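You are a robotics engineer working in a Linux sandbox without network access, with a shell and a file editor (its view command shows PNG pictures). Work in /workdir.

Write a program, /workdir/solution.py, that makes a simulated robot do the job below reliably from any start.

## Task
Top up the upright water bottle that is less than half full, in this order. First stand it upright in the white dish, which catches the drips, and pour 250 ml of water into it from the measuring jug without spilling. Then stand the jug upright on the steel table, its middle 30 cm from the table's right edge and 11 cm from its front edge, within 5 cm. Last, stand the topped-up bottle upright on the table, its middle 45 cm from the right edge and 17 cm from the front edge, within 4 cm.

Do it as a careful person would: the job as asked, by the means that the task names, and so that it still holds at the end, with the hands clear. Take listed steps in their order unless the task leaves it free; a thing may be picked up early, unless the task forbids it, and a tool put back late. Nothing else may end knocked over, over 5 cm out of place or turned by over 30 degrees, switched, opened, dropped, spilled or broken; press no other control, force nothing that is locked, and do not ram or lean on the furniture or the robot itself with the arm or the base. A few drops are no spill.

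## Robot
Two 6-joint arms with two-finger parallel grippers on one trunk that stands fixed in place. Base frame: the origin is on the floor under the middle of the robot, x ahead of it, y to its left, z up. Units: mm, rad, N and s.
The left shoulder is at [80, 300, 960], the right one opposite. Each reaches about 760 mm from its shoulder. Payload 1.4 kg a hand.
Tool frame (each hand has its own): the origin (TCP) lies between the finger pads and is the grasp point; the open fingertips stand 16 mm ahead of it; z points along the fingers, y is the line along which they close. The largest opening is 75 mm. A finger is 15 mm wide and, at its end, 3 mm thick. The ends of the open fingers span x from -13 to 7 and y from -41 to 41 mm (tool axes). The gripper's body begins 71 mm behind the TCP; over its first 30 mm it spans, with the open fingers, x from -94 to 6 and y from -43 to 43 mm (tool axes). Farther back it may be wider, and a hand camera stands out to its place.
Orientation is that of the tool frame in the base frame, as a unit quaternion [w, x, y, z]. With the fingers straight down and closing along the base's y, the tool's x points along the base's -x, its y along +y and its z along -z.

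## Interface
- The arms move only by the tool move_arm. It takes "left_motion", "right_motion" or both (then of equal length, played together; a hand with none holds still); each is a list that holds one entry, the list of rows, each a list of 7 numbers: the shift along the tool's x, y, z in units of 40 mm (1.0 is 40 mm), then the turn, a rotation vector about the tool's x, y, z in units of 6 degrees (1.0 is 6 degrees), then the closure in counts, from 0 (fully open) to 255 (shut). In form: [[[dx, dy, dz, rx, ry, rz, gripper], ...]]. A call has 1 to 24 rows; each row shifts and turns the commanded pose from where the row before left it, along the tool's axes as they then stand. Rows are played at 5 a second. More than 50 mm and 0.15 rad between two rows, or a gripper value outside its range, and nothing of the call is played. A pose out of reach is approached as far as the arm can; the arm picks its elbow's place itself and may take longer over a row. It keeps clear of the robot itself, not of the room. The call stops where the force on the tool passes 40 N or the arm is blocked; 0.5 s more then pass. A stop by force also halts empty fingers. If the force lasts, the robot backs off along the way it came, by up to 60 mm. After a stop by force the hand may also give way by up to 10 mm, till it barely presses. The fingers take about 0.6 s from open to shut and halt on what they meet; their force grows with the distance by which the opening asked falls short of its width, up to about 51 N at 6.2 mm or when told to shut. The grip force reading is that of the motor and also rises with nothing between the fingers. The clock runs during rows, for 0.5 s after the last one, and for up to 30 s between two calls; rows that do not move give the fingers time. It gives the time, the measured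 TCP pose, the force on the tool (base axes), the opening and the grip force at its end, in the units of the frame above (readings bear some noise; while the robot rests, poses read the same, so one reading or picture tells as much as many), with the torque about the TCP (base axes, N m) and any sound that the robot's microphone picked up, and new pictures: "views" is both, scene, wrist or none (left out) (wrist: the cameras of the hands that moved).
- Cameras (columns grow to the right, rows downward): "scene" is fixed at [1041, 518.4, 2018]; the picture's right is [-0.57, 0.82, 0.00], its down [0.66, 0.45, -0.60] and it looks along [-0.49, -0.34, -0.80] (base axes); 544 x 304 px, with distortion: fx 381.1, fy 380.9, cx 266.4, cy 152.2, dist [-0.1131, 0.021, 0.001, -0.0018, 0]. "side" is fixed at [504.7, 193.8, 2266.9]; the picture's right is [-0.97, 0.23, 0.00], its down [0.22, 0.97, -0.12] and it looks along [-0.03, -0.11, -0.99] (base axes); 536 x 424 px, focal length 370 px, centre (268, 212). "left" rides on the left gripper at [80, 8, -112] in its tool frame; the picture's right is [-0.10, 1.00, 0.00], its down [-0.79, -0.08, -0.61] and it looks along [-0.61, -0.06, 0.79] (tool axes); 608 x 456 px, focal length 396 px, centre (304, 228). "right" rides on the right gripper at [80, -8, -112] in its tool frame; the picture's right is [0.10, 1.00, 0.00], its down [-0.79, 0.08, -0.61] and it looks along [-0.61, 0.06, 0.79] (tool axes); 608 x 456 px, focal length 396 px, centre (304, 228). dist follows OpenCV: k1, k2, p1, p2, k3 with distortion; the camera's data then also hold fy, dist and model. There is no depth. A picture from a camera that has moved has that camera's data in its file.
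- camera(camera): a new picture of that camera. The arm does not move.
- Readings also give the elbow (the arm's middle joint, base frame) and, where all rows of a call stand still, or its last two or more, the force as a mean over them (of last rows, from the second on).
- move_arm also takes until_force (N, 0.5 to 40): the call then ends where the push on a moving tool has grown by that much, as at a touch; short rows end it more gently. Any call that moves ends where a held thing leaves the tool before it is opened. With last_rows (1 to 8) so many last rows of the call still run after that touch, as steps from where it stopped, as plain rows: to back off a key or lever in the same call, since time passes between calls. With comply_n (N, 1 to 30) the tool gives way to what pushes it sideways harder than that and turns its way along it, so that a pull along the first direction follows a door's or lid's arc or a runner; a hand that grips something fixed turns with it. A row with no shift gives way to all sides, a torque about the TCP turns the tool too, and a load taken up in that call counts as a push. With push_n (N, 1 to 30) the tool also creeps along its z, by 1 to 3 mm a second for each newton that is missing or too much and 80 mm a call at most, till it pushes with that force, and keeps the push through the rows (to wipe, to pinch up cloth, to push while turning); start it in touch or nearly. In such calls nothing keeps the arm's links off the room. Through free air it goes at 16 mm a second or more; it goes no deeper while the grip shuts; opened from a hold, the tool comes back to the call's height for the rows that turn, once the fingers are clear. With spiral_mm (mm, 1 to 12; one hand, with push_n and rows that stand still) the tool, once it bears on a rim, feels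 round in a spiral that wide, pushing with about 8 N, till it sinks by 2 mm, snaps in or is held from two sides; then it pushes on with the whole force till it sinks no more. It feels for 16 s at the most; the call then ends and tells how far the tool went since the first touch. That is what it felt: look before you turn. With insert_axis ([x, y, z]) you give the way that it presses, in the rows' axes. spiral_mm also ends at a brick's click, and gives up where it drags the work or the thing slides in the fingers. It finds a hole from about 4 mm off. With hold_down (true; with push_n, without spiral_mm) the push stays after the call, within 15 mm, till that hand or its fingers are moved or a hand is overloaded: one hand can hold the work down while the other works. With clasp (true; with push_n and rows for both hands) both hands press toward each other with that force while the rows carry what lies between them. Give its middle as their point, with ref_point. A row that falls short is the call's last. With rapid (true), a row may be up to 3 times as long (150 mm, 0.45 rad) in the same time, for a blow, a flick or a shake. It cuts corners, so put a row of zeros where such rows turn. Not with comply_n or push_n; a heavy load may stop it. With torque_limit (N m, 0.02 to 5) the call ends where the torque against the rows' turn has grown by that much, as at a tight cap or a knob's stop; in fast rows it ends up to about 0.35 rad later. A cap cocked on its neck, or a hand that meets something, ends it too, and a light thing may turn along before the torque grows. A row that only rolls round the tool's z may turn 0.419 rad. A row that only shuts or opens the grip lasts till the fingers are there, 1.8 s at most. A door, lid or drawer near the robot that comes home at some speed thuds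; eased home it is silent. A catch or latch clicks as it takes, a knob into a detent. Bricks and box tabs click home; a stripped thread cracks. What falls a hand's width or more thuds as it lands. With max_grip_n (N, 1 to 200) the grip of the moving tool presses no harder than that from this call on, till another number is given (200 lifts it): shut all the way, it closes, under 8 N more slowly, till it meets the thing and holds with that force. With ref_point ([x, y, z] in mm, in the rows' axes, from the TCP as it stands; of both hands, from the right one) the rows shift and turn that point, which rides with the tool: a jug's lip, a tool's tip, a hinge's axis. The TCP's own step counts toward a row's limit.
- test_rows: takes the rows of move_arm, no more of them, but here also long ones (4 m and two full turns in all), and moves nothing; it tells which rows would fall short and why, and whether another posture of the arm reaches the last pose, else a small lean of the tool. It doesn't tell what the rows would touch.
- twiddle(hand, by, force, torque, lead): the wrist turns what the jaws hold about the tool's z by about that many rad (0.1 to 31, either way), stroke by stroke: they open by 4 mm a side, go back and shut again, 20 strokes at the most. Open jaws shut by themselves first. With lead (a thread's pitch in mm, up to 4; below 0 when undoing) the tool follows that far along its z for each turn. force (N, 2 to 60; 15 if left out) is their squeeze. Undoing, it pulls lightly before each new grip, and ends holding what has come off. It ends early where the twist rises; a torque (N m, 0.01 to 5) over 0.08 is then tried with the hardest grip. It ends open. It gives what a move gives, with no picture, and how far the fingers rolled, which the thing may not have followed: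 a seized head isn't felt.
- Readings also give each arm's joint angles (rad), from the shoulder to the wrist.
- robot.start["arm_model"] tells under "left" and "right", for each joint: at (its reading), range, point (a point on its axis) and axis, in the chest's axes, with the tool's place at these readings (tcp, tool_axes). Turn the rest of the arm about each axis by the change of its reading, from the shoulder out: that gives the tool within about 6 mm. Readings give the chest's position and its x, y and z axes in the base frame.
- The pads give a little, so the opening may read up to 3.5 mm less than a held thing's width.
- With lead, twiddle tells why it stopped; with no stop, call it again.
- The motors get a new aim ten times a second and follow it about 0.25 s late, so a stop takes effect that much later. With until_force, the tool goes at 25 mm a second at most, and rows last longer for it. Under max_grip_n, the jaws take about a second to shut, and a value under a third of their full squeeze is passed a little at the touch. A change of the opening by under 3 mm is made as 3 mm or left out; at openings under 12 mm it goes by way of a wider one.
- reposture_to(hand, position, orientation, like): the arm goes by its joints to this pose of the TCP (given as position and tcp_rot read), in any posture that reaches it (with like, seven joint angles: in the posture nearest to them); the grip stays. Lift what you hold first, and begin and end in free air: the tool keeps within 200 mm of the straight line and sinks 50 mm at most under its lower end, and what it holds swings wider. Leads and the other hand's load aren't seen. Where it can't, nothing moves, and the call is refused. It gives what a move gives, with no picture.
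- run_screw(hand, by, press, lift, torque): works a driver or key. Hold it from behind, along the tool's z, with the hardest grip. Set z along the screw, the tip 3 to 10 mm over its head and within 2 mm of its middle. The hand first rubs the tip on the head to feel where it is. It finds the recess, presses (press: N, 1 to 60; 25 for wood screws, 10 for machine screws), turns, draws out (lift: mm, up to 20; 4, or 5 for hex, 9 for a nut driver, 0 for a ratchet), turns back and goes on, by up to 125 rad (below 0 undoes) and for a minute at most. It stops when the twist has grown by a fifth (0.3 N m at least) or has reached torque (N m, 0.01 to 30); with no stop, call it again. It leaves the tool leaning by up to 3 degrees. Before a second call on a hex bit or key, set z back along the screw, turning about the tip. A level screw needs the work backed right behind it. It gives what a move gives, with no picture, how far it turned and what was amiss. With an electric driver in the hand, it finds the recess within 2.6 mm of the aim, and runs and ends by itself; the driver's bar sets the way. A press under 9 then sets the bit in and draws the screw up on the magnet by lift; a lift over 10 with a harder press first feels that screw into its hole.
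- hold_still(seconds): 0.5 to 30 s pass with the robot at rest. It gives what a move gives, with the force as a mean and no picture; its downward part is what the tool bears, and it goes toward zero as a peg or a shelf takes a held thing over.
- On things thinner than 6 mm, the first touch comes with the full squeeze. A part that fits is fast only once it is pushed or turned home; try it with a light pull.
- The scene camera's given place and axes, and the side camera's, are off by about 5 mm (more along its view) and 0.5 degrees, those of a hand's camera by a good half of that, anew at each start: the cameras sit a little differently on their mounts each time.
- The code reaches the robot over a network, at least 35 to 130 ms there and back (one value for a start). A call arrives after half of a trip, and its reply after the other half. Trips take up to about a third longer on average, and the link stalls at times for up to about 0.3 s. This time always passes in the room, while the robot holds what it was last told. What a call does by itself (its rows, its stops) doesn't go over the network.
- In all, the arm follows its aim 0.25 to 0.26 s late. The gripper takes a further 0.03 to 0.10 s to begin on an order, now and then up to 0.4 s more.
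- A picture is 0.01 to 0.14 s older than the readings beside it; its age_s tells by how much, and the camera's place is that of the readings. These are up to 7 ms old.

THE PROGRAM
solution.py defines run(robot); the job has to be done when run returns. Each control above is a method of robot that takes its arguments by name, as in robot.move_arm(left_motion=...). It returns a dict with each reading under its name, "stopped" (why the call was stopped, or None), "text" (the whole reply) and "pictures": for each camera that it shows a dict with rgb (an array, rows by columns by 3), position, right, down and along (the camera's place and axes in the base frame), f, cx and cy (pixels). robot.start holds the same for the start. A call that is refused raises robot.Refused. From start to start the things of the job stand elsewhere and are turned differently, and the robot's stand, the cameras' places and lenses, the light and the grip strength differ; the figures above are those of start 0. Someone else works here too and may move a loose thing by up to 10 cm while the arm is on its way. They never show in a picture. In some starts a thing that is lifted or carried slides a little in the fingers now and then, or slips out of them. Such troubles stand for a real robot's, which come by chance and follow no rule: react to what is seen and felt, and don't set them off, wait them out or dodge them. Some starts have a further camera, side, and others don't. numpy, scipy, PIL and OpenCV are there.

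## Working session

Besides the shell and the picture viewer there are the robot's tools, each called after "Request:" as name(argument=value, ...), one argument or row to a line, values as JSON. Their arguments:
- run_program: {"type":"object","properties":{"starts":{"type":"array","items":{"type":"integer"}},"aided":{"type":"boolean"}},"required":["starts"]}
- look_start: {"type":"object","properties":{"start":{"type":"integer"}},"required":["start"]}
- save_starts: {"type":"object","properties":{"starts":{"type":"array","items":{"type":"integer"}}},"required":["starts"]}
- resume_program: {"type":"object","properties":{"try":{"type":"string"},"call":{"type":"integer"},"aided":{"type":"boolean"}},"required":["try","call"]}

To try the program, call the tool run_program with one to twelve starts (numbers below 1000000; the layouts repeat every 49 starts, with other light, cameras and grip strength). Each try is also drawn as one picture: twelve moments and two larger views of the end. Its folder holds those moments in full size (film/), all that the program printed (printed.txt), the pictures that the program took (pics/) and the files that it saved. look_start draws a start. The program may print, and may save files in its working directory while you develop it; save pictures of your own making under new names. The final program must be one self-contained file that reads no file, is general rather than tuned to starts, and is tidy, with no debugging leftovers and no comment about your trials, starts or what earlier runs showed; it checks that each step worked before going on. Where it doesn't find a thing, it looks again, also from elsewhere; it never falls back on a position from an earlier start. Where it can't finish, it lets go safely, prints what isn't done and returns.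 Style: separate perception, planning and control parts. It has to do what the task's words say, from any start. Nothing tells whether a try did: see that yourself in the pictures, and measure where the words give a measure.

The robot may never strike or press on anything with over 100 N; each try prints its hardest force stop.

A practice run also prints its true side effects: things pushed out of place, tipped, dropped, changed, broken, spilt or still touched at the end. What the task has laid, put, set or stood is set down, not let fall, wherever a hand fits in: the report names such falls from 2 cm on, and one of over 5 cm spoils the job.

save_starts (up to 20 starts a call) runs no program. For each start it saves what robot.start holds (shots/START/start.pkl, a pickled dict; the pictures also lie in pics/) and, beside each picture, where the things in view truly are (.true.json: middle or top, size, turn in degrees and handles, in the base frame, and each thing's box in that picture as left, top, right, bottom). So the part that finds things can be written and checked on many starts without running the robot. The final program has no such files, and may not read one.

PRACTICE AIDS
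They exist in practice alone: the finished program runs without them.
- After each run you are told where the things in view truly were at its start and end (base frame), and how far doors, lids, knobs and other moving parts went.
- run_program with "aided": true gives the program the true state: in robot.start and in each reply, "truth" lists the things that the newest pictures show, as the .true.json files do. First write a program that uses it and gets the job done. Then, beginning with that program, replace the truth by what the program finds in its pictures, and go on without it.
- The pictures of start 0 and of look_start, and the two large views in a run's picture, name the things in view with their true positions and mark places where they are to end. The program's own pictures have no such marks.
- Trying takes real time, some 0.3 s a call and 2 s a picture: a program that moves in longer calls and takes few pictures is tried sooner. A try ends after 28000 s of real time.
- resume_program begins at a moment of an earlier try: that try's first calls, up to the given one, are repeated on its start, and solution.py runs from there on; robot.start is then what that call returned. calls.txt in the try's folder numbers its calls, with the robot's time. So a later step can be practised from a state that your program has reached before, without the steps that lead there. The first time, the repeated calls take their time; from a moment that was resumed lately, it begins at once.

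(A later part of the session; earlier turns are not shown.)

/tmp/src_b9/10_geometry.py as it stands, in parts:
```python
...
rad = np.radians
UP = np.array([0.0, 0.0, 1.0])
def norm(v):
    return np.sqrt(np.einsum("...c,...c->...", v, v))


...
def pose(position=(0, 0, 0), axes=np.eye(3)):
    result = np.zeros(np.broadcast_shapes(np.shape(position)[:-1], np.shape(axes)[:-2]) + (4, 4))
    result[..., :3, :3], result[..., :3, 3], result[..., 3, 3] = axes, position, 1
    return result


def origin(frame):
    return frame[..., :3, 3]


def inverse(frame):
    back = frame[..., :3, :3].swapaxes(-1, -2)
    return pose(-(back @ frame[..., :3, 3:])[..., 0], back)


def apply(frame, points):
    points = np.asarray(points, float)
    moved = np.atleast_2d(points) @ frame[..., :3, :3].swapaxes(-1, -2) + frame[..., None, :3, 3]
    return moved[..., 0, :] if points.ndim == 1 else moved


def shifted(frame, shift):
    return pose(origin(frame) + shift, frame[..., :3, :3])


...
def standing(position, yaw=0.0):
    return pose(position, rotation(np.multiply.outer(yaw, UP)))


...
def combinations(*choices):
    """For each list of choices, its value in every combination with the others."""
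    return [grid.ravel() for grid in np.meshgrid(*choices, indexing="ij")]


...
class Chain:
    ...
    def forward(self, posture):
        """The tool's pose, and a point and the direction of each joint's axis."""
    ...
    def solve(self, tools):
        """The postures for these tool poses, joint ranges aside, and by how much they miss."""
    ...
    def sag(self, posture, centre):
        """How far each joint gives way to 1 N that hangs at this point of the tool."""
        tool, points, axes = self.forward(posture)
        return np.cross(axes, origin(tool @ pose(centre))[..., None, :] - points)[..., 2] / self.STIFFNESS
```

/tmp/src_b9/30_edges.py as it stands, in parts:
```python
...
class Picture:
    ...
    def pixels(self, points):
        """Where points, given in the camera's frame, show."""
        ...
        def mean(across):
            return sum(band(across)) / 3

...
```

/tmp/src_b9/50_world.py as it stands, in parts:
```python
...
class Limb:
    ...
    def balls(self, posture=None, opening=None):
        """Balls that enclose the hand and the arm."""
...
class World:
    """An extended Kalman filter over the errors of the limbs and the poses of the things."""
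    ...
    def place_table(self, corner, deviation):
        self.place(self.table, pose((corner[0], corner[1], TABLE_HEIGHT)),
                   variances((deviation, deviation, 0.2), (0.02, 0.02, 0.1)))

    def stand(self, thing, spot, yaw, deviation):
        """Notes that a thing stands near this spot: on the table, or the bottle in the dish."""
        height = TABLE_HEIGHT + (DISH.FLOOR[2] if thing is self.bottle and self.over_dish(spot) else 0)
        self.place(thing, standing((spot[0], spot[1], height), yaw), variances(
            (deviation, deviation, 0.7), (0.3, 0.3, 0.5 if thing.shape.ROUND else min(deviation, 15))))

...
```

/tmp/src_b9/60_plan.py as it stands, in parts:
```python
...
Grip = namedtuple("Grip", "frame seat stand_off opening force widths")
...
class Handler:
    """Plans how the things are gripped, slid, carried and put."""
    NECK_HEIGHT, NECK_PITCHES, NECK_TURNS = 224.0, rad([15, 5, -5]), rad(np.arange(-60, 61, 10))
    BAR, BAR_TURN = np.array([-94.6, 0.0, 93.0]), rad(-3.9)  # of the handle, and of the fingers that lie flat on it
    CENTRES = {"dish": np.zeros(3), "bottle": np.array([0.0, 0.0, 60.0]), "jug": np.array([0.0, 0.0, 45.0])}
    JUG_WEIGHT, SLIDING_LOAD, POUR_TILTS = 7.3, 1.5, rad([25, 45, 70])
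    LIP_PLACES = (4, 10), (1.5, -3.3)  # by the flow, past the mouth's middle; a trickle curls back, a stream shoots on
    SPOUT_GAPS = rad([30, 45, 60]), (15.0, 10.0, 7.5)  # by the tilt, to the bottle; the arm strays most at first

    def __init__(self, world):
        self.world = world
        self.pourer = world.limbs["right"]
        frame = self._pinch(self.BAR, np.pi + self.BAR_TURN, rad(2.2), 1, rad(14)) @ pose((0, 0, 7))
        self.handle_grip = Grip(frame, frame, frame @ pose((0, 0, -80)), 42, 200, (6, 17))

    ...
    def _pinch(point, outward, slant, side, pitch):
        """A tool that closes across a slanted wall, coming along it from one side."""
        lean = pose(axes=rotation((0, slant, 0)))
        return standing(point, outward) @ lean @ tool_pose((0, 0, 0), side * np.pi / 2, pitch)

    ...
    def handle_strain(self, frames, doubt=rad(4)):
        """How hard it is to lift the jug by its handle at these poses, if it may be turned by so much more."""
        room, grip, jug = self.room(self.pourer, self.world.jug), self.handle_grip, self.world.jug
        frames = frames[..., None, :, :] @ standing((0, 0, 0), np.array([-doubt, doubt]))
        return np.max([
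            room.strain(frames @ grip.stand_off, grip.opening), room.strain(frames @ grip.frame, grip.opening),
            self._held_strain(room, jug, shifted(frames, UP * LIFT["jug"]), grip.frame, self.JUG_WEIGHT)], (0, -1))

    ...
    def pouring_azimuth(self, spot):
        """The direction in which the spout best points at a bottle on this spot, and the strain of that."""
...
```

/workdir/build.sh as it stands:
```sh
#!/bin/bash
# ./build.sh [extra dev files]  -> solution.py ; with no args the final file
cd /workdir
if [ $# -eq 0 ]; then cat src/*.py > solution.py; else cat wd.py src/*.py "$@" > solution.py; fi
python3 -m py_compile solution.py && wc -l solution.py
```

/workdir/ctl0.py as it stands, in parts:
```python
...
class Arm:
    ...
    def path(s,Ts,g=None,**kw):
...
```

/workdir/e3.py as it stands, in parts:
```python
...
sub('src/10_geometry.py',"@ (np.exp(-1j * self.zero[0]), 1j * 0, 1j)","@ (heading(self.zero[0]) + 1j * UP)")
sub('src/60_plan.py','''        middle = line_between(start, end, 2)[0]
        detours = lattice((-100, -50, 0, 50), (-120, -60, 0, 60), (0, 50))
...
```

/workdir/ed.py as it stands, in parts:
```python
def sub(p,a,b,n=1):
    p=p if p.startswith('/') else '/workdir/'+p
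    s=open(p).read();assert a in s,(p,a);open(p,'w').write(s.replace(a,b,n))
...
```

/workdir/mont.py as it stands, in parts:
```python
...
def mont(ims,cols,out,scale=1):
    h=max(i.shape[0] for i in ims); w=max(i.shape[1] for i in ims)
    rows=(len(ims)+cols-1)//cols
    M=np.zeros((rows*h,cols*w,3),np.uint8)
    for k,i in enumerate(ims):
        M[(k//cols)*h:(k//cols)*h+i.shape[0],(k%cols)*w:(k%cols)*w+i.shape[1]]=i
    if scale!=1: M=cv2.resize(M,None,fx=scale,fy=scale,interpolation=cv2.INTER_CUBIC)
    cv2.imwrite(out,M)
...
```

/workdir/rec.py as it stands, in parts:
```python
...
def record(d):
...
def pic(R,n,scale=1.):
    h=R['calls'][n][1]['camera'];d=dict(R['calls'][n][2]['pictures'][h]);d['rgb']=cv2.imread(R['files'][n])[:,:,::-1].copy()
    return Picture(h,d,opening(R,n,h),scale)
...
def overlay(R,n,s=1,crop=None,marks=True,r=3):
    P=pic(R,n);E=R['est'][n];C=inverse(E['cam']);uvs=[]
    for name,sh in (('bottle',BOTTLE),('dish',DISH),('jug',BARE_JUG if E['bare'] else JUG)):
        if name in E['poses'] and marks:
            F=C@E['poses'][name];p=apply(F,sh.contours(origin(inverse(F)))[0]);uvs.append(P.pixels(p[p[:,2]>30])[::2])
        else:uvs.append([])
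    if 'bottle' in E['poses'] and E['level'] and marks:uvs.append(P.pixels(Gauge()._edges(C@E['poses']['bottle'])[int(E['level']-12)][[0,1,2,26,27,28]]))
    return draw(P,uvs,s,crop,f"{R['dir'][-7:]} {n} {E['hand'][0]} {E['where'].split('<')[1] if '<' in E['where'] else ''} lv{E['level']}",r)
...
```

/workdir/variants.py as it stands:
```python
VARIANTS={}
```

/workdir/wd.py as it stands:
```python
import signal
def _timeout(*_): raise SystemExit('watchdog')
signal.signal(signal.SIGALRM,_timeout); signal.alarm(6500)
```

```bash
cd /workdir && export OMP_NUM_THREADS=1 OPENBLAS_NUM_THREADS=1; cat > t89.py <<'EOF'
from rec import *
R=record('runs/026_start323')
w=World(R['start']);w.table.found=True
def setup(z,pitch,depth):
    H=Handler(w);fr=H._pinch(np.array([-94.6,0,z]),np.pi+H.BAR_TURN,rad(2.2),1,rad(pitch))@pose((0,0,depth))
    H.handle_grip=Grip(fr,fr,fr@pose((0,0,-80)),42,200,(6,17));return H
for t in w.loose:w.stand(t,(600,900,0),0,1)
for z,p,dp in((93,14,7),(106,14,7),(108,8,9),(110,3,9)):
    H=setup(z,p,dp);out=[];po=[]
    for ax,ay in((535,120),(585,170),(635,120),(635,70)):
        w.place_table((ax-110,ay-650),1)
        xs,ys,ts=combinations(np.arange(-40,80,20),np.arange(-420,-280,20),rad(np.arange(0,360,10)))
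        s=H.handle_strain(standing(np.c_[ax+xs,ay+ys,890+0*xs],ts));out.append((s<.5).mean()*360)
        po.append([H.pouring_azimuth(np.array([ax+dx,ay+dy,894.]))[1] for dx,dy in((-60,-120),(-20,-110),(20,-110))])
    print(z,p,dp,'deg usable',np.round(out),'pour',np.round(po,2).tolist())
    T=standing((600,-200,890),rad(100))@H.handle_grip.frame;q=H.pourer.solve(T[None])[0];b=H.pourer.balls(q,42)
    print('   lowest',(b.centres[0,:,2]-b.radii).min()-890,'q',np.degrees(q),'lead',norm(origin(H.pourer.chain.forward(q+7.3*H.pourer.chain.sag(q,apply(inverse(H.handle_grip.frame),(0,0,45))))[0])-origin(H.pourer.chain.forward(q)[0])))
print(np.degrees(H.pourer.chain.low),np.degrees(H.pourer.chain.high))
ims=[]
for d in ('026_start323','026_start255','026_start316'):
    R=record('runs/'+d)
    ns=[n for n,E in R['est'].items() if E['where'].startswith('glance') and 'take_jug' in E['where']];ims.append(overlay(R,ns[-1]))
    n=[n for n,E in R['est'].items() if 'lift<take_jug' in E['where']][-1];E=R['est'][n];P=pic(R,n)
    x,y=np.clip(P.pixels(apply(inverse(E['cam'])@E['poses']['jug'],(-80,0,95)))-(76,57),0,(608-152,456-114)).astype(int);ims.append(overlay(R,n,4,(x,y,152,114),False))
mont(ims[::2]+ims[1::2],3,'v/a.png',1)
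EOF
python3 t89.py
```

```text
93 14 7 deg usable [90. 87. 92. 95.] pour [[0.0, 0.0, 0.0], [0.0, 0.04, 7.95], [0.0, 3.04, 10.0], [0.0, 0.0, 6.86]]
   lowest 10.082815532207633 q [[ -1.6   22.51 110.03 -29.92  82.     0.26]] lead [78.93]
106 14 7 deg usable [90. 87. 90. 94.] pour [[0.0, 0.0, 0.0], [0.0, 0.56, 9.75], [0.0, 4.68, 10.0], [0.0, 0.02, 8.63]]
   lowest 23.082972844131177 q [[ -1.6   21.21 108.59 -27.16  82.     0.26]] lead [79.27]
108 8 9 deg usable [87. 85. 91. 96.] pour [[0.0, 0.0, 0.0], [0.0, 0.0, 5.46], [0.0, 0.54, 10.0], [0.0, 0.0, 4.34]]
   lowest 11.444185922452448 q [[ -1.62  22.06 112.91 -38.39  82.05   1.1 ]] lead [80.31]
110 3 9 deg usable [81. 79. 87. 91.] pour [[0.0, 0.0, 0.0], [0.0, 0.0, 1.76], [0.0, 0.0, 7.17], [0.0, 0.0, 0.64]]
   lowest 3.031912983927441 q [[ -1.65  23.15 116.13 -47.74  82.15   1.79]] lead [80.73]
[-148.    -88.     25.21  -88.      2.   -118.  ] [173. 118. 175.  88. 178. 118.]
```

View /workdir/v/a.png

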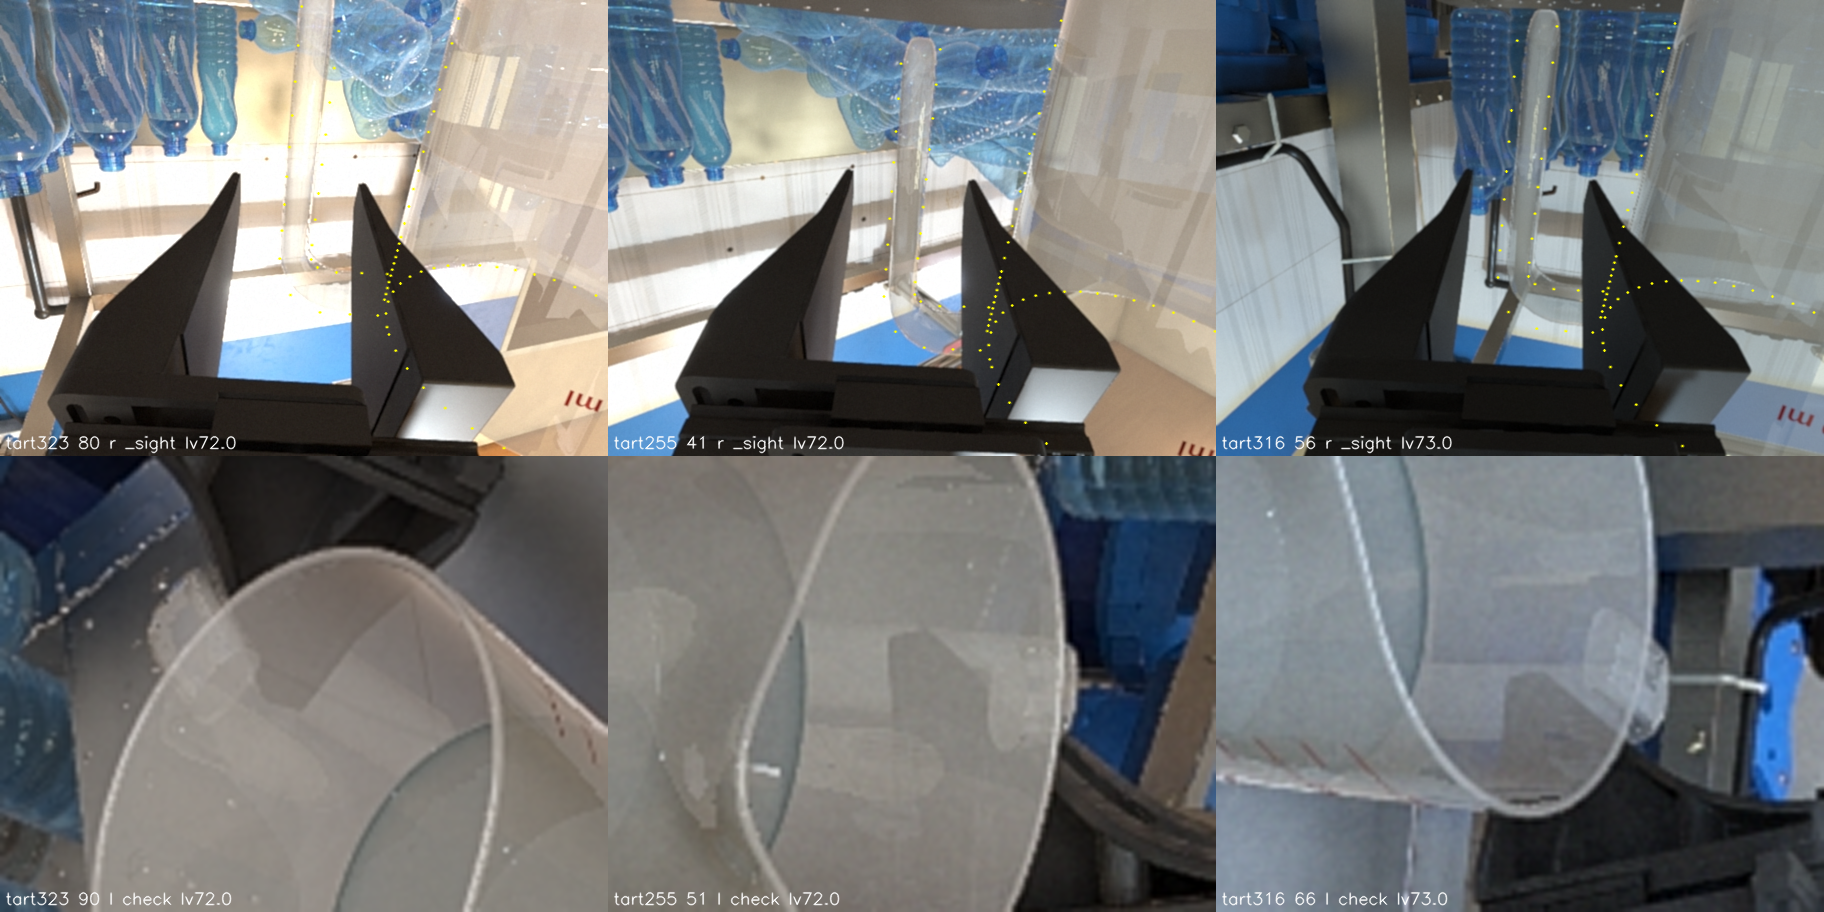

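```bash
cd /workdir && export OMP_NUM_THREADS=1 OPENBLAS_NUM_THREADS=1; python3 - <<'EOF'
import sys;sys.path.insert(0,'/workdir')
from ed import *
sub('src/60_plan.py',"""    BAR, BAR_TURN = np.array([-94.6, 0.0, 93.0]), rad(-3.9)  # of the handle, and of the fingers that lie flat on it
""","""    BAR = np.array([-95.3, 0.0, 110.0])  # close under the handle's top, by which the jug hangs if the grip fails
    BAR_TURN = rad(-3.9)  # of the fingers that lie flat on it
""")
sub('src/60_plan.py',"rad(2.2), 1, rad(14)) @ pose((0, 0, 7))","rad(2.2), 1, rad(10)) @ pose((0, 0, 7))")
sub('src/60_plan.py',"Grip(frame, frame, frame @ pose((0, 0, -80)), 42, 200, (6, 17))","Grip(frame, frame, shifted(frame @ pose((0, 0, -80)), UP * -10), 42, 200, (6, 17))")
EOF
grep -n "93\|94\.6" mock2.py | head; python3 t51.py 026_start255 026_start230 026_start301 026_start316 026_start312 026_start325 026_start309 026_start323 2>&1 | tail -9; (timeout 500 python3 mock2.py 0 1 2 3 4 5 6 7 8 9 > /tmp/m1.txt 2>&1 &); timeout 500 python3 mock2.py 10 11 12 13 14 15 16 17 18 19 2>&1 | grep -v "^Done"; sleep 10; grep -v "^Done" /tmp/m1.txt
```

```text
69:        if b[2]<930:
026_start255 [np.float64(78.25), np.float64(79.5), np.float64(78.75), np.float64(78.75)] [np.float64(50.0), np.float64(47.0), np.float64(46.5), np.float64(46.75), np.float64(48.5), np.float64(49.25), np.float64(49.75)] lv 166.33603623758242 jug ml 592 -> lost 254
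026_start230 [np.float64(78.5), np.float64(79.75), np.float64(78.75), np.float64(79.0)] [np.float64(49.25), np.float64(48.75)] lv 165.45020647443408 jug ml 593 -> lost 251
026_start301 [np.float64(77.0), np.float64(79.0), np.float64(78.5), np.float64(79.0)] [np.float64(49.0), np.float64(48.25)] lv 168.29881643909707 jug ml 592 -> lost 253
026_start316 [np.float64(79.0), np.float64(79.5), np.float64(80.0), np.float64(80.25), np.float64(79.0), np.float64(80.0)] [np.float64(49.25), np.float64(49.0), np.float64(47.75), np.float64(46.75), np.float64(48.5), np.float64(48.75), np.float64(48.5)] lv 167.9103963777943 jug ml 601 -> lost 263
026_start312 [np.float64(77.25), np.float64(79.0), np.float64(78.5), np.float64(78.75), np.float64(78.5), np.float64(78.25), np.float64(79.0)] [np.float64(24.25), np.float64(48.0), np.float64(47.25), np.float64(48.0), np.float64(47.75), np.float64(49.5), np.float64(107.0)] lv 168.34813069906514 jug ml 590 -> lost 256
026_start325 [np.float64(78.75), np.float64(78.0), np.float64(79.75), np.float64(78.75), np.float64(78.5)] [np.float64(49.75), np.float64(46.75), np.float64(47.5), np.float64(47.5), np.float64(49.25), np.float64(49.5), np.float64(49.25)] lv 167.39356998874376 jug ml 592 -> lost 248
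026_start309 [np.float64(79.5), np.float64(79.75), np.float64(79.5), np.float64(79.5), np.float64(78.5), np.float64(79.5)] [np.float64(49.75), np.float64(50.0)] lv 166.2197773387853 jug ml 599 -> lost 249
026_start323 [np.float64(77.75), np.float64(79.25), np.float64(78.75), np.float64(79.25), np.float64(75.75), np.float64(75.25), np.float64(75.75)] [np.float64(45.0), np.float64(41.75), np.float64(40.5), np.float64(99.5), np.float64(42.25), np.float64(44.5), np.float64(44.75)] lv 168.79725008479738 jug ml 583 -> lost 277
10 OK   in 258 spill 0 jug 5/10 bottle 1 dish 0/0 t 222 cpu 37 calls 224 pics 69 (46s)
     stream off=5.1@147
11 OK   in 250 spill 0 jug 3/12 bottle 5 dish 0/0 t 227 cpu 37 calls 229 pics 74 (45s)
     stream off=6.3@161
12 OK   in 245 spill 0 jug 6/9 bottle 8 dish 32/-1 t 230 cpu 45 calls 223 pics 70 (54s)
     stream off=6.1@164
13 OK   in 254 spill 0 jug 5/10 bottle 22 dish 0/0 t 251 cpu 46 calls 234 pics 75 (56s)
     stream off=4.0@165
14 OK   in 250 spill 0 jug 6/9 bottle 4 dish 0/0 t 231 cpu 43 calls 221 pics 68 (53s)
     stream off=6.2@164
15 OK   in 250 spill 0 jug 4/11 bottle 4 dish 0/0 t 240 cpu 41 calls 230 pics 69 (50s)
     stream off=5.4@168
16 OK   in 257 spill 0 jug 6/9 bottle 1 dish 30/2 t 240 cpu 45 calls 229 pics 74 (55s)
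     stream off=3.5@158
17 OK   in 244 spill 0 jug 5/10 bottle 2 dish 26/4 t 236 cpu 46 calls 226 pics 71 (56s)
     stream off=6.8@165
18 OK   in 256 spill 0 jug 5/10 bottle 3 dish 0/0 t 248 cpu 44 calls 241 pics 77 (55s)
     stream off=3.9@173
0 OK   in 261 spill 0 jug 5/10 bottle 8 dish 0/0 t 261 cpu 40 calls 254 pics 77 (49s)
     stream off=4.2@172
1 OK   in 255 spill 0 jug 5/10 bottle 16 dish 29/-6 t 259 cpu 49 calls 249 pics 82 (57s)
     stream off=3.3@151
2 OK   in 255 spill 0 jug 4/12 bottle 4 dish 0/0 t 265 cpu 42 calls 254 pics 80 (51s)
     stream off=5.1@178
3 OK   in 257 spill 0 jug 5/10 bottle 4 dish 16/3 t 272 cpu 47 calls 259 pics 79 (57s)
     stream off=5.0@200
4 OK   in 257 spill 0 jug 8/7 bottle 1 dish 0/0 t 242 cpu 44 calls 228 pics 69 (53s)
     stream off=5.7@152
5 OK   in 252 spill 0 jug 5/10 bottle 33 dish 43/1 t 259 cpu 49 calls 250 pics 82 (58s)
     stream off=4.6@173
6 OK   in 248 spill 0 jug 3/12 bottle 10 dish 35/-6 t 316 cpu 54 calls 299 pics 96 (64s)
     stream off=3.7@204
7 OK   in 251 spill 0 jug 7/8 bottle 1 dish 10/-6 t 237 cpu 46 calls 226 pics 70 (56s)
     stream off=5.1@171
```

```bash
cd /workdir && ./build.sh devlog.py variants.py && cp -r src /tmp/src_b10
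```

```text
2402 solution.py
```

Request:
run_program(
  starts=[323,214,217,348,349,344,345,371],
  aided=true,
)

```text
start 323: the program ran to its end; ended at 244 s after 218 calls; force stops 0; side effects: jug was dropped, not set down; picture: runs/027_start323/film.png
truly, at the start (base frame, mm): part-filled water bottle middle [669.0, 160.0, 1007.0], turned 119.0 degrees; dish top [545.0, 60.0, 894.0], turned -90.0 degrees; measuring jug middle [597.0, -154.0, 962.0], turned -108.0 degrees; filling table apron top [585.0, 170.0, 890.0], turned -90.0 degrees; white plastic dish middle [545.0, 60.0, 910.0], turned -90.0 degrees; sediment filter bowl middle [664.0, -577.0, 756.0], turned -90.0 degrees; pump switch middle [634.0, -469.0, 1179.0], turned to -0.0 degrees (shut 0.0, open 90.0)
truly, at the end (base frame, mm): part-filled water bottle middle [650.0, -22.0, 1007.0], turned 103.0 degrees; dish top [545.0, 60.0, 894.0], turned -90.0 degrees; measuring jug middle [606.0, -195.0, 962.0], turned 117.0 degrees; filling table apron top [585.0, 170.0, 890.0], turned -90.0 degrees; white plastic dish middle [545.0, 60.0, 910.0], turned -90.0 degrees; pump switch middle [634.0, -469.0, 1179.0], turned to -0.0 degrees (shut 0.0, open 90.0); plastic bottle middle [845.0, 125.0, 963.0], turned -107.0 degrees; plastic bottle middle [896.0, 61.0, 922.0], turned -109.0 degrees; plastic bottle middle [906.0, 6.0, 957.0], turned 100.0 degrees; plastic bottle middle [930.0, 265.0, 1032.0], turned -97.0 degrees; plastic bottle middle [980.0, 152.0, 1040.0], turned 64.0 degrees; plastic bottle middle [926.0, -117.0, 900.0], turned -105.0 degrees; plastic bottle middle [998.0, 134.0, 977.0], turned -117.0 degrees
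truly, parts that move: pump switch turns from 0 (shut) to 90 (open) degrees: -0 at the start, -0 to -0 on the way, -0 at the end; right filling tap turns from 0 (shut) to 90 (open) degrees: 90 at the start, 90 to 90 on the way, 90 at the end
Setback: the load has slid in the right hand
Setback: the right arm stopped: stopped in row 1 (right hand): the held thing left the tool; the commanded pose is now the measured one
Done: poured 253 ml.
clock 243 real 2313

start 214: the program ran to its end; ended at 261 s after 239 calls; force stops 0; side effects: none; picture: runs/027_start214/film.png
truly, at the start (base frame, mm): part-filled water bottle middle [647.0, 129.0, 1007.0], turned -149.0 degrees; dish top [552.0, -2.0, 894.0], turned 82.0 degrees; measuring jug middle [583.0, -204.0, 962.0], turned 171.0 degrees; filling table apron top [585.0, 120.0, 890.0], turned -90.0 degrees; white plastic dish middle [552.0, -2.0, 910.0], turned 82.0 degrees; sediment filter bowl middle [664.0, -627.0, 756.0], turned -90.0 degrees
truly, at the end (base frame, mm): part-filled water bottle middle [651.0, -78.0, 1007.0], turned -175.0 degrees; dish top [552.0, -2.0, 894.0], turned 82.0 degrees; measuring jug middle [586.0, -235.0, 962.0], turned -82.0 degrees; filling table apron top [585.0, 120.0, 890.0], turned -90.0 degrees; white plastic dish middle [552.0, -2.0, 910.0], turned 82.0 degrees; plastic bottle middle [845.0, 75.0, 963.0], turned -107.0 degrees; plastic bottle middle [896.0, 11.0, 922.0], turned -109.0 degrees; plastic bottle middle [906.0, -44.0, 957.0], turned 100.0 degrees; plastic bottle middle [930.0, 215.0, 1032.0], turned -97.0 degrees; plastic bottle middle [926.0, -167.0, 900.0], turned -105.0 degrees; plastic bottle middle [980.0, 102.0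, 1040.0], turned 64.0 degrees; water bottle middle [913.0, -442.0, 957.0], turned -8.0 degrees; plastic bottle middle [998.0, 84.0, 977.0], turned -117.0 degrees; bottle cap middle [896.0, -314.0, 847.0], turned -90.0 degrees; bottle cap middle [895.0, -278.0, 847.0], turned -90.0 degrees; plastic bottle middle [1011.0, 40.0, 929.0], turned 77.0 degrees
truly, parts that move: pump switch turns from 0 (shut) to 90 (open) degrees: -0 at the start, -0 to -0 on the way, -0 at the end; right filling tap turns from 0 (shut) to 90 (open) degrees: 90 at the start, 90 to 90 on the way, 90 at the end
Done: poured 254 ml.
clock 261 real 2447

start 217: the program ran to its end; ended at 439 s after 469 calls; force stops 0; side effects: spilled 85 ml or g; jug was dropped, not set down; something was spilt; picture: runs/027_start217/film.png
truly, at the start (base frame, mm): part-filled water bottle middle [541.0, 88.0, 1007.0], turned 112.0 degrees; dish top [553.0, -40.0, 894.0], turned -86.0 degrees; measuring jug middle [527.0, -339.0, 962.0], turned -64.0 degrees; filling table apron top [535.0, 70.0, 890.0], turned -90.0 degrees; white plastic dish middle [553.0, -40.0, 910.0], turned -86.0 degrees
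truly, at the end (base frame, mm): part-filled water bottle middle [610.0, -135.0, 1007.0], turned 89.0 degrees; dish top [553.0, -40.0, 894.0], turned -86.0 degrees; measuring jug middle [537.0, -286.0, 962.0], turned -87.0 degrees; filling table apron top [535.0, 70.0, 890.0], turned -90.0 degrees; white plastic dish middle [553.0, -40.0, 910.0], turned -86.0 degrees; plastic bottle middle [795.0, 25.0, 963.0], turned -107.0 degrees; plastic bottle middle [846.0, -39.0, 922.0], turned -109.0 degrees; pump switch middle [584.0, -569.0, 1179.0], turned to -0.0 degrees (shut 0.0, open 90.0); plastic bottle middle [880.0, 165.0, 1032.0], turned -97.0 degrees; plastic bottle middle [856.0, -94.0, 957.0], turned 100.0 degrees; plastic bottle middle [930.0, 52.0, 1040.0], turned 64.0 degrees; plastic bottle middle [876.0, -217.0, 900.0], turned -105.0 degrees; plastic bottle middle [948.0, 34.0, 977.0], turned -117.0 degrees; plastic bottle middle [899.0, 125.0, 983.0], turned 79.0 degrees; plastic bottle middle [961.0, -10.0, 929.0], turned 77.0 degrees; plastic bottle middle [921.0, 198.0, 986.0], turned 78.0 degrees
truly, parts that move: pump switch turns from 0 (shut) to 90 (open) degrees: -0 at the start, -0 to -0 on the way, -0 at the end; right filling tap turns from 0 (shut) to 90 (open) degrees: 90 at the start, 90 to 90 on the way, 90 at the end
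Setback: the right arm stopped: stopped (right hand): the held thing left the tool; the commanded pose is now the measured one
Setback: the right arm stopped: stopped (right hand): the held thing left the tool; the commanded pose is now the measured one
dev clock limit
Done: poured 256 ml.
clock 439 real 5488

start 348: the program ran to its end; ended at 359 s after 291 calls; force stops 0; side effects: none; picture: runs/027_start348/film.png
truly, at the start (base frame, mm): part-filled water bottle middle [595.0, 133.0, 1007.0], turned 118.0 degrees; dish top [586.0, -54.0, 894.0], turned 179.0 degrees; measuring jug middle [560.0, -245.0, 962.0], turned 50.0 degrees; filling table apron top [535.0, 120.0, 890.0], turned -90.0 degrees; white plastic dish middle [586.0, -54.0, 910.0], turned 179.0 degrees
truly, at the end (base frame, mm): part-filled water bottle middle [580.0, -11.0, 1011.0], turned 105.0 degrees; dish top [573.0, -17.0, 894.0], turned 177.0 degrees; measuring jug middle [535.0, -232.0, 962.0], turned -75.0 degrees; filling table apron top [535.0, 120.0, 890.0], turned -90.0 degrees; white plastic dish middle [573.0, -17.0, 910.0], turned 177.0 degrees; pump switch middle [584.0, -519.0, 1179.0], turned to -0.0 degrees (shut 0.0, open 90.0); plastic bottle middle [795.0, 75.0, 963.0], turned -107.0 degrees; plastic bottle middle [846.0, 11.0, 922.0], turned -109.0 degrees; plastic bottle middle [856.0, -44.0, 957.0], turned 100.0 degrees; plastic bottle middle [876.0, -167.0, 900.0], turned -105.0 degrees; plastic bottle middle [880.0, 215.0, 1032.0], turned -97.0 degrees; water bottle middle [863.0, -442.0, 957.0], turned -8.0 degrees; plastic bottle middle [930.0, 102.0, 1040.0], turned 64.0 degrees; plastic bottle middle [948.0, 84.0, 977.0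], turned -117.0 degrees; bottle cap middle [846.0, -314.0, 847.0], turned -90.0 degrees; water bottle middle [866.0, -509.0, 1007.0], turned 145.0 degrees
truly, parts that move: pump switch turns from 0 (shut) to 90 (open) degrees: -0 at the start, -0 to -0 on the way, -0 at the end; left filling tap turns from 0 (shut) to 90 (open) degrees: 0 at the start, 0 to 0 on the way, 0 at the end; right filling tap turns from 0 (shut) to 90 (open) degrees: 90 at the start, 90 to 90 on the way, 90 at the end
Setback: the left arm stopped: stopped in row 4 (left hand): the held thing left the tool; the commanded pose is now the measured one
Setback: the right arm stopped: stopped (right hand): the held thing left the tool; the commanded pose is now the measured one
Setback: the right arm stopped: stopped (right hand): the held thing left the tool; the commanded pose is now the measured one
Not done: standing the bottle at its place
clock 359 real 2903

start 349: the program ran to its end; ended at 292 s after 196 calls; force stops 0; side effects: dish was pushed out of place; picture: runs/027_start349/film.png
truly, at the start (base frame, mm): part-filled water bottle middle [706.0, 164.0, 1007.0], turned -64.0 degrees; dish top [685.0, 37.0, 894.0], turned -2.0 degrees; measuring jug middle [679.0, -208.0, 962.0], turned 122.0 degrees; filling table apron top [635.0, 170.0, 890.0], turned -90.0 degrees; white plastic dish middle [685.0, 37.0, 910.0], turned -2.0 degrees; pump switch middle [684.0, -469.0, 1179.0], turned to -0.0 degrees (shut 0.0, open 90.0); sediment filter bowl middle [714.0, -577.0, 756.0], turned -90.0 degrees
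truly, at the end (base frame, mm): part-filled water bottle middle [594.0, -9.0, 1011.0], turned -78.0 degrees; dish top [594.0, -9.0, 894.0], turned -17.0 degrees; measuring jug middle [645.0, -234.0, 962.0], turned -82.0 degrees; filling table apron top [635.0, 170.0, 890.0], turned -90.0 degrees; white plastic dish middle [594.0, -9.0, 910.0], turned -17.0 degrees; pump switch middle [684.0, -469.0, 1179.0], turned to -0.0 degrees (shut 0.0, open 90.0); plastic bottle middle [895.0, 125.0, 963.0], turned -107.0 degrees; plastic bottle middle [946.0, 61.0, 922.0], turned -109.0 degrees
truly, parts that move: pump switch turns from 0 (shut) to 90 (open) degrees: -0 at the start, -0 to -0 on the way, -0 at the end; left filling tap turns from 0 (shut) to 90 (open) degrees: 0 at the start, 0 to 0 on the way, 0 at the end; right filling tap turns from 0 (shut) to 90 (open) degrees: 90 at the start, 90 to 90 on the way, 90 at the end
Setback: the left arm stopped: stopped in row 5 (left hand): the held thing left the tool; the commanded pose is now the measured one
Setback: the load has slid in the right hand
Setback: the right arm stopped: stopped (right hand): the held thing left the tool; the commanded pose is now the measured one
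Not done: the pouring (0 ml are in); standing the jug at its place; standing the bottle at its place; putting the dish back
clock 292 real 1731

start 344: the program ran to its end; ended at 223 s after 136 calls; force stops 0; side effects: dish was pushed out of place; picture: runs/027_start344/film.png
truly, at the start (base frame, mm): part-filled water bottle middle [651.0, 177.0, 1007.0], turned -153.0 degrees; dish top [595.0, 60.0, 894.0], turned -90.0 degrees; measuring jug middle [742.0, -191.0, 962.0], turned -58.0 degrees; filling table apron top [635.0, 170.0, 890.0], turned -90.0 degrees; white plastic dish middle [595.0, 60.0, 910.0], turned -90.0 degrees; pump switch middle [684.0, -469.0, 1179.0], turned to -0.0 degrees (shut 0.0, open 90.0); sediment filter bowl middle [714.0, -577.0, 756.0], turned -90.0 degrees
truly, at the end (base frame, mm): part-filled water bottle middle [595.0, -18.0, 1011.0], turned -174.0 degrees; dish top [592.0, -17.0, 894.0], turned -86.0 degrees; measuring jug middle [672.0, -248.0, 962.0], turned -73.0 degrees; filling table apron top [635.0, 170.0, 890.0], turned -90.0 degrees; white plastic dish middle [592.0, -17.0, 910.0], turned -86.0 degrees; pump switch middle [684.0, -469.0, 1179.0], turned to -0.0 degrees (shut 0.0, open 90.0); sediment filter bowl middle [714.0, -577.0, 756.0], turned -90.0 degrees; plastic bottle middle [895.0, 125.0, 963.0], turned -107.0 degrees; plastic bottle middle [946.0, 61.0, 922.0], turned -109.0 degrees; water bottle middle [963.0, -392.0, 957.0], turned -8.0 degrees
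truly, parts that move: pump switch turns from 0 (shut) to 90 (open) degrees: -0 at the start, -0 to -0 on the way, -0 at the end
Setback: the load has slid in the right hand
Setback: the right arm stopped: stopped (right hand): the held thing left the tool; the commanded pose is now the measured one
Not done: the pouring (0 ml are in); standing the jug at its place; standing the bottle at its place; putting the dish back
clock 223 real 1265

start 345: the program ran to its end; ended at 289 s after 275 calls; force stops 0; side effects: none; picture: runs/027_start345/film.png
truly, at the start (base frame, mm): part-filled water bottle middle [627.0, 134.0, 1007.0], turned 60.0 degrees; dish top [590.0, 6.0, 894.0], turned -96.0 degrees; measuring jug middle [744.0, -165.0, 962.0], turned 91.0 degrees; filling table apron top [635.0, 120.0, 890.0], turned -90.0 degrees; white plastic dish middle [590.0, 6.0, 910.0], turned -96.0 degrees
truly, at the end (base frame, mm): part-filled water bottle middle [701.0, -67.0, 1007.0], turned 36.0 degrees; dish top [583.0, 1.0, 894.0], turned -93.0 degrees; measuring jug middle [636.0, -228.0, 962.0], turned -83.0 degrees; white plastic dish middle [583.0, 1.0, 910.0], turned -93.0 degrees; pump switch middle [684.0, -519.0, 1179.0], turned to -0.0 degrees (shut 0.0, open 90.0); plastic bottle middle [895.0, 75.0, 963.0], turned -107.0 degrees; plastic bottle middle [946.0, 11.0, 922.0], turned -109.0 degrees
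truly, parts that move: pump switch turns from 0 (shut) to 90 (open) degrees: -0 at the start, -0 to -0 on the way, -0 at the end
Done: poured 247 ml.
clock 289 real 2470

start 371: the program ran to its end; ended at 299 s after 266 calls; force stops 0; side effects: none; picture: runs/027_start371/film.png
truly, at the start (base frame, mm): part-filled water bottle middle [664.0, 81.0, 1007.0], turned -47.0 degrees; dish top [672.0, -63.0, 894.0], turned 159.0 degrees; measuring jug middle [596.0, -278.0, 962.0], turned 120.0 degrees; filling table apron top [635.0, 70.0, 890.0], turned -90.0 degrees; white plastic dish middle [672.0, -63.0, 910.0], turned 159.0 degrees
truly, at the end (base frame, mm): part-filled water bottle middle [706.0, -141.0, 1007.0], turned -76.0 degrees; dish top [636.0, -60.0, 894.0], turned 165.0 degrees; measuring jug middle [636.0, -285.0, 962.0], turned -90.0 degrees; filling table apron top [635.0, 70.0, 890.0], turned -90.0 degrees; white plastic dish middle [636.0, -60.0, 910.0], turned 165.0 degrees; pump switch middle [684.0, -569.0, 1179.0], turned to -0.0 degrees (shut 0.0, open 90.0); plastic bottle middle [895.0, 25.0, 963.0], turned -107.0 degrees; plastic bottle middle [946.0, -39.0, 922.0], turned -109.0 degrees; plastic bottle middle [956.0, -94.0, 957.0], turned 100.0 degrees; plastic bottle middle [980.0, 165.0, 1032.0], turned -97.0 degrees; plastic bottle middle [976.0, -217.0, 900.0], turned -105.0 degrees; plastic bottle middle [1030.0, 52.0, 1040.0], turned 64.0 degrees
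truly, parts that move: pump switch turns from 0 (shut) to 90 (open) degrees: -0 at the start, -0 to -0 on the way, -0 at the end; right filling tap turns from 0 (shut) to 90 (open) degrees: 90 at the start, 90 to 90 on the way, 90 at the end
Done: poured 244 ml.
clock 298 real 2593
```

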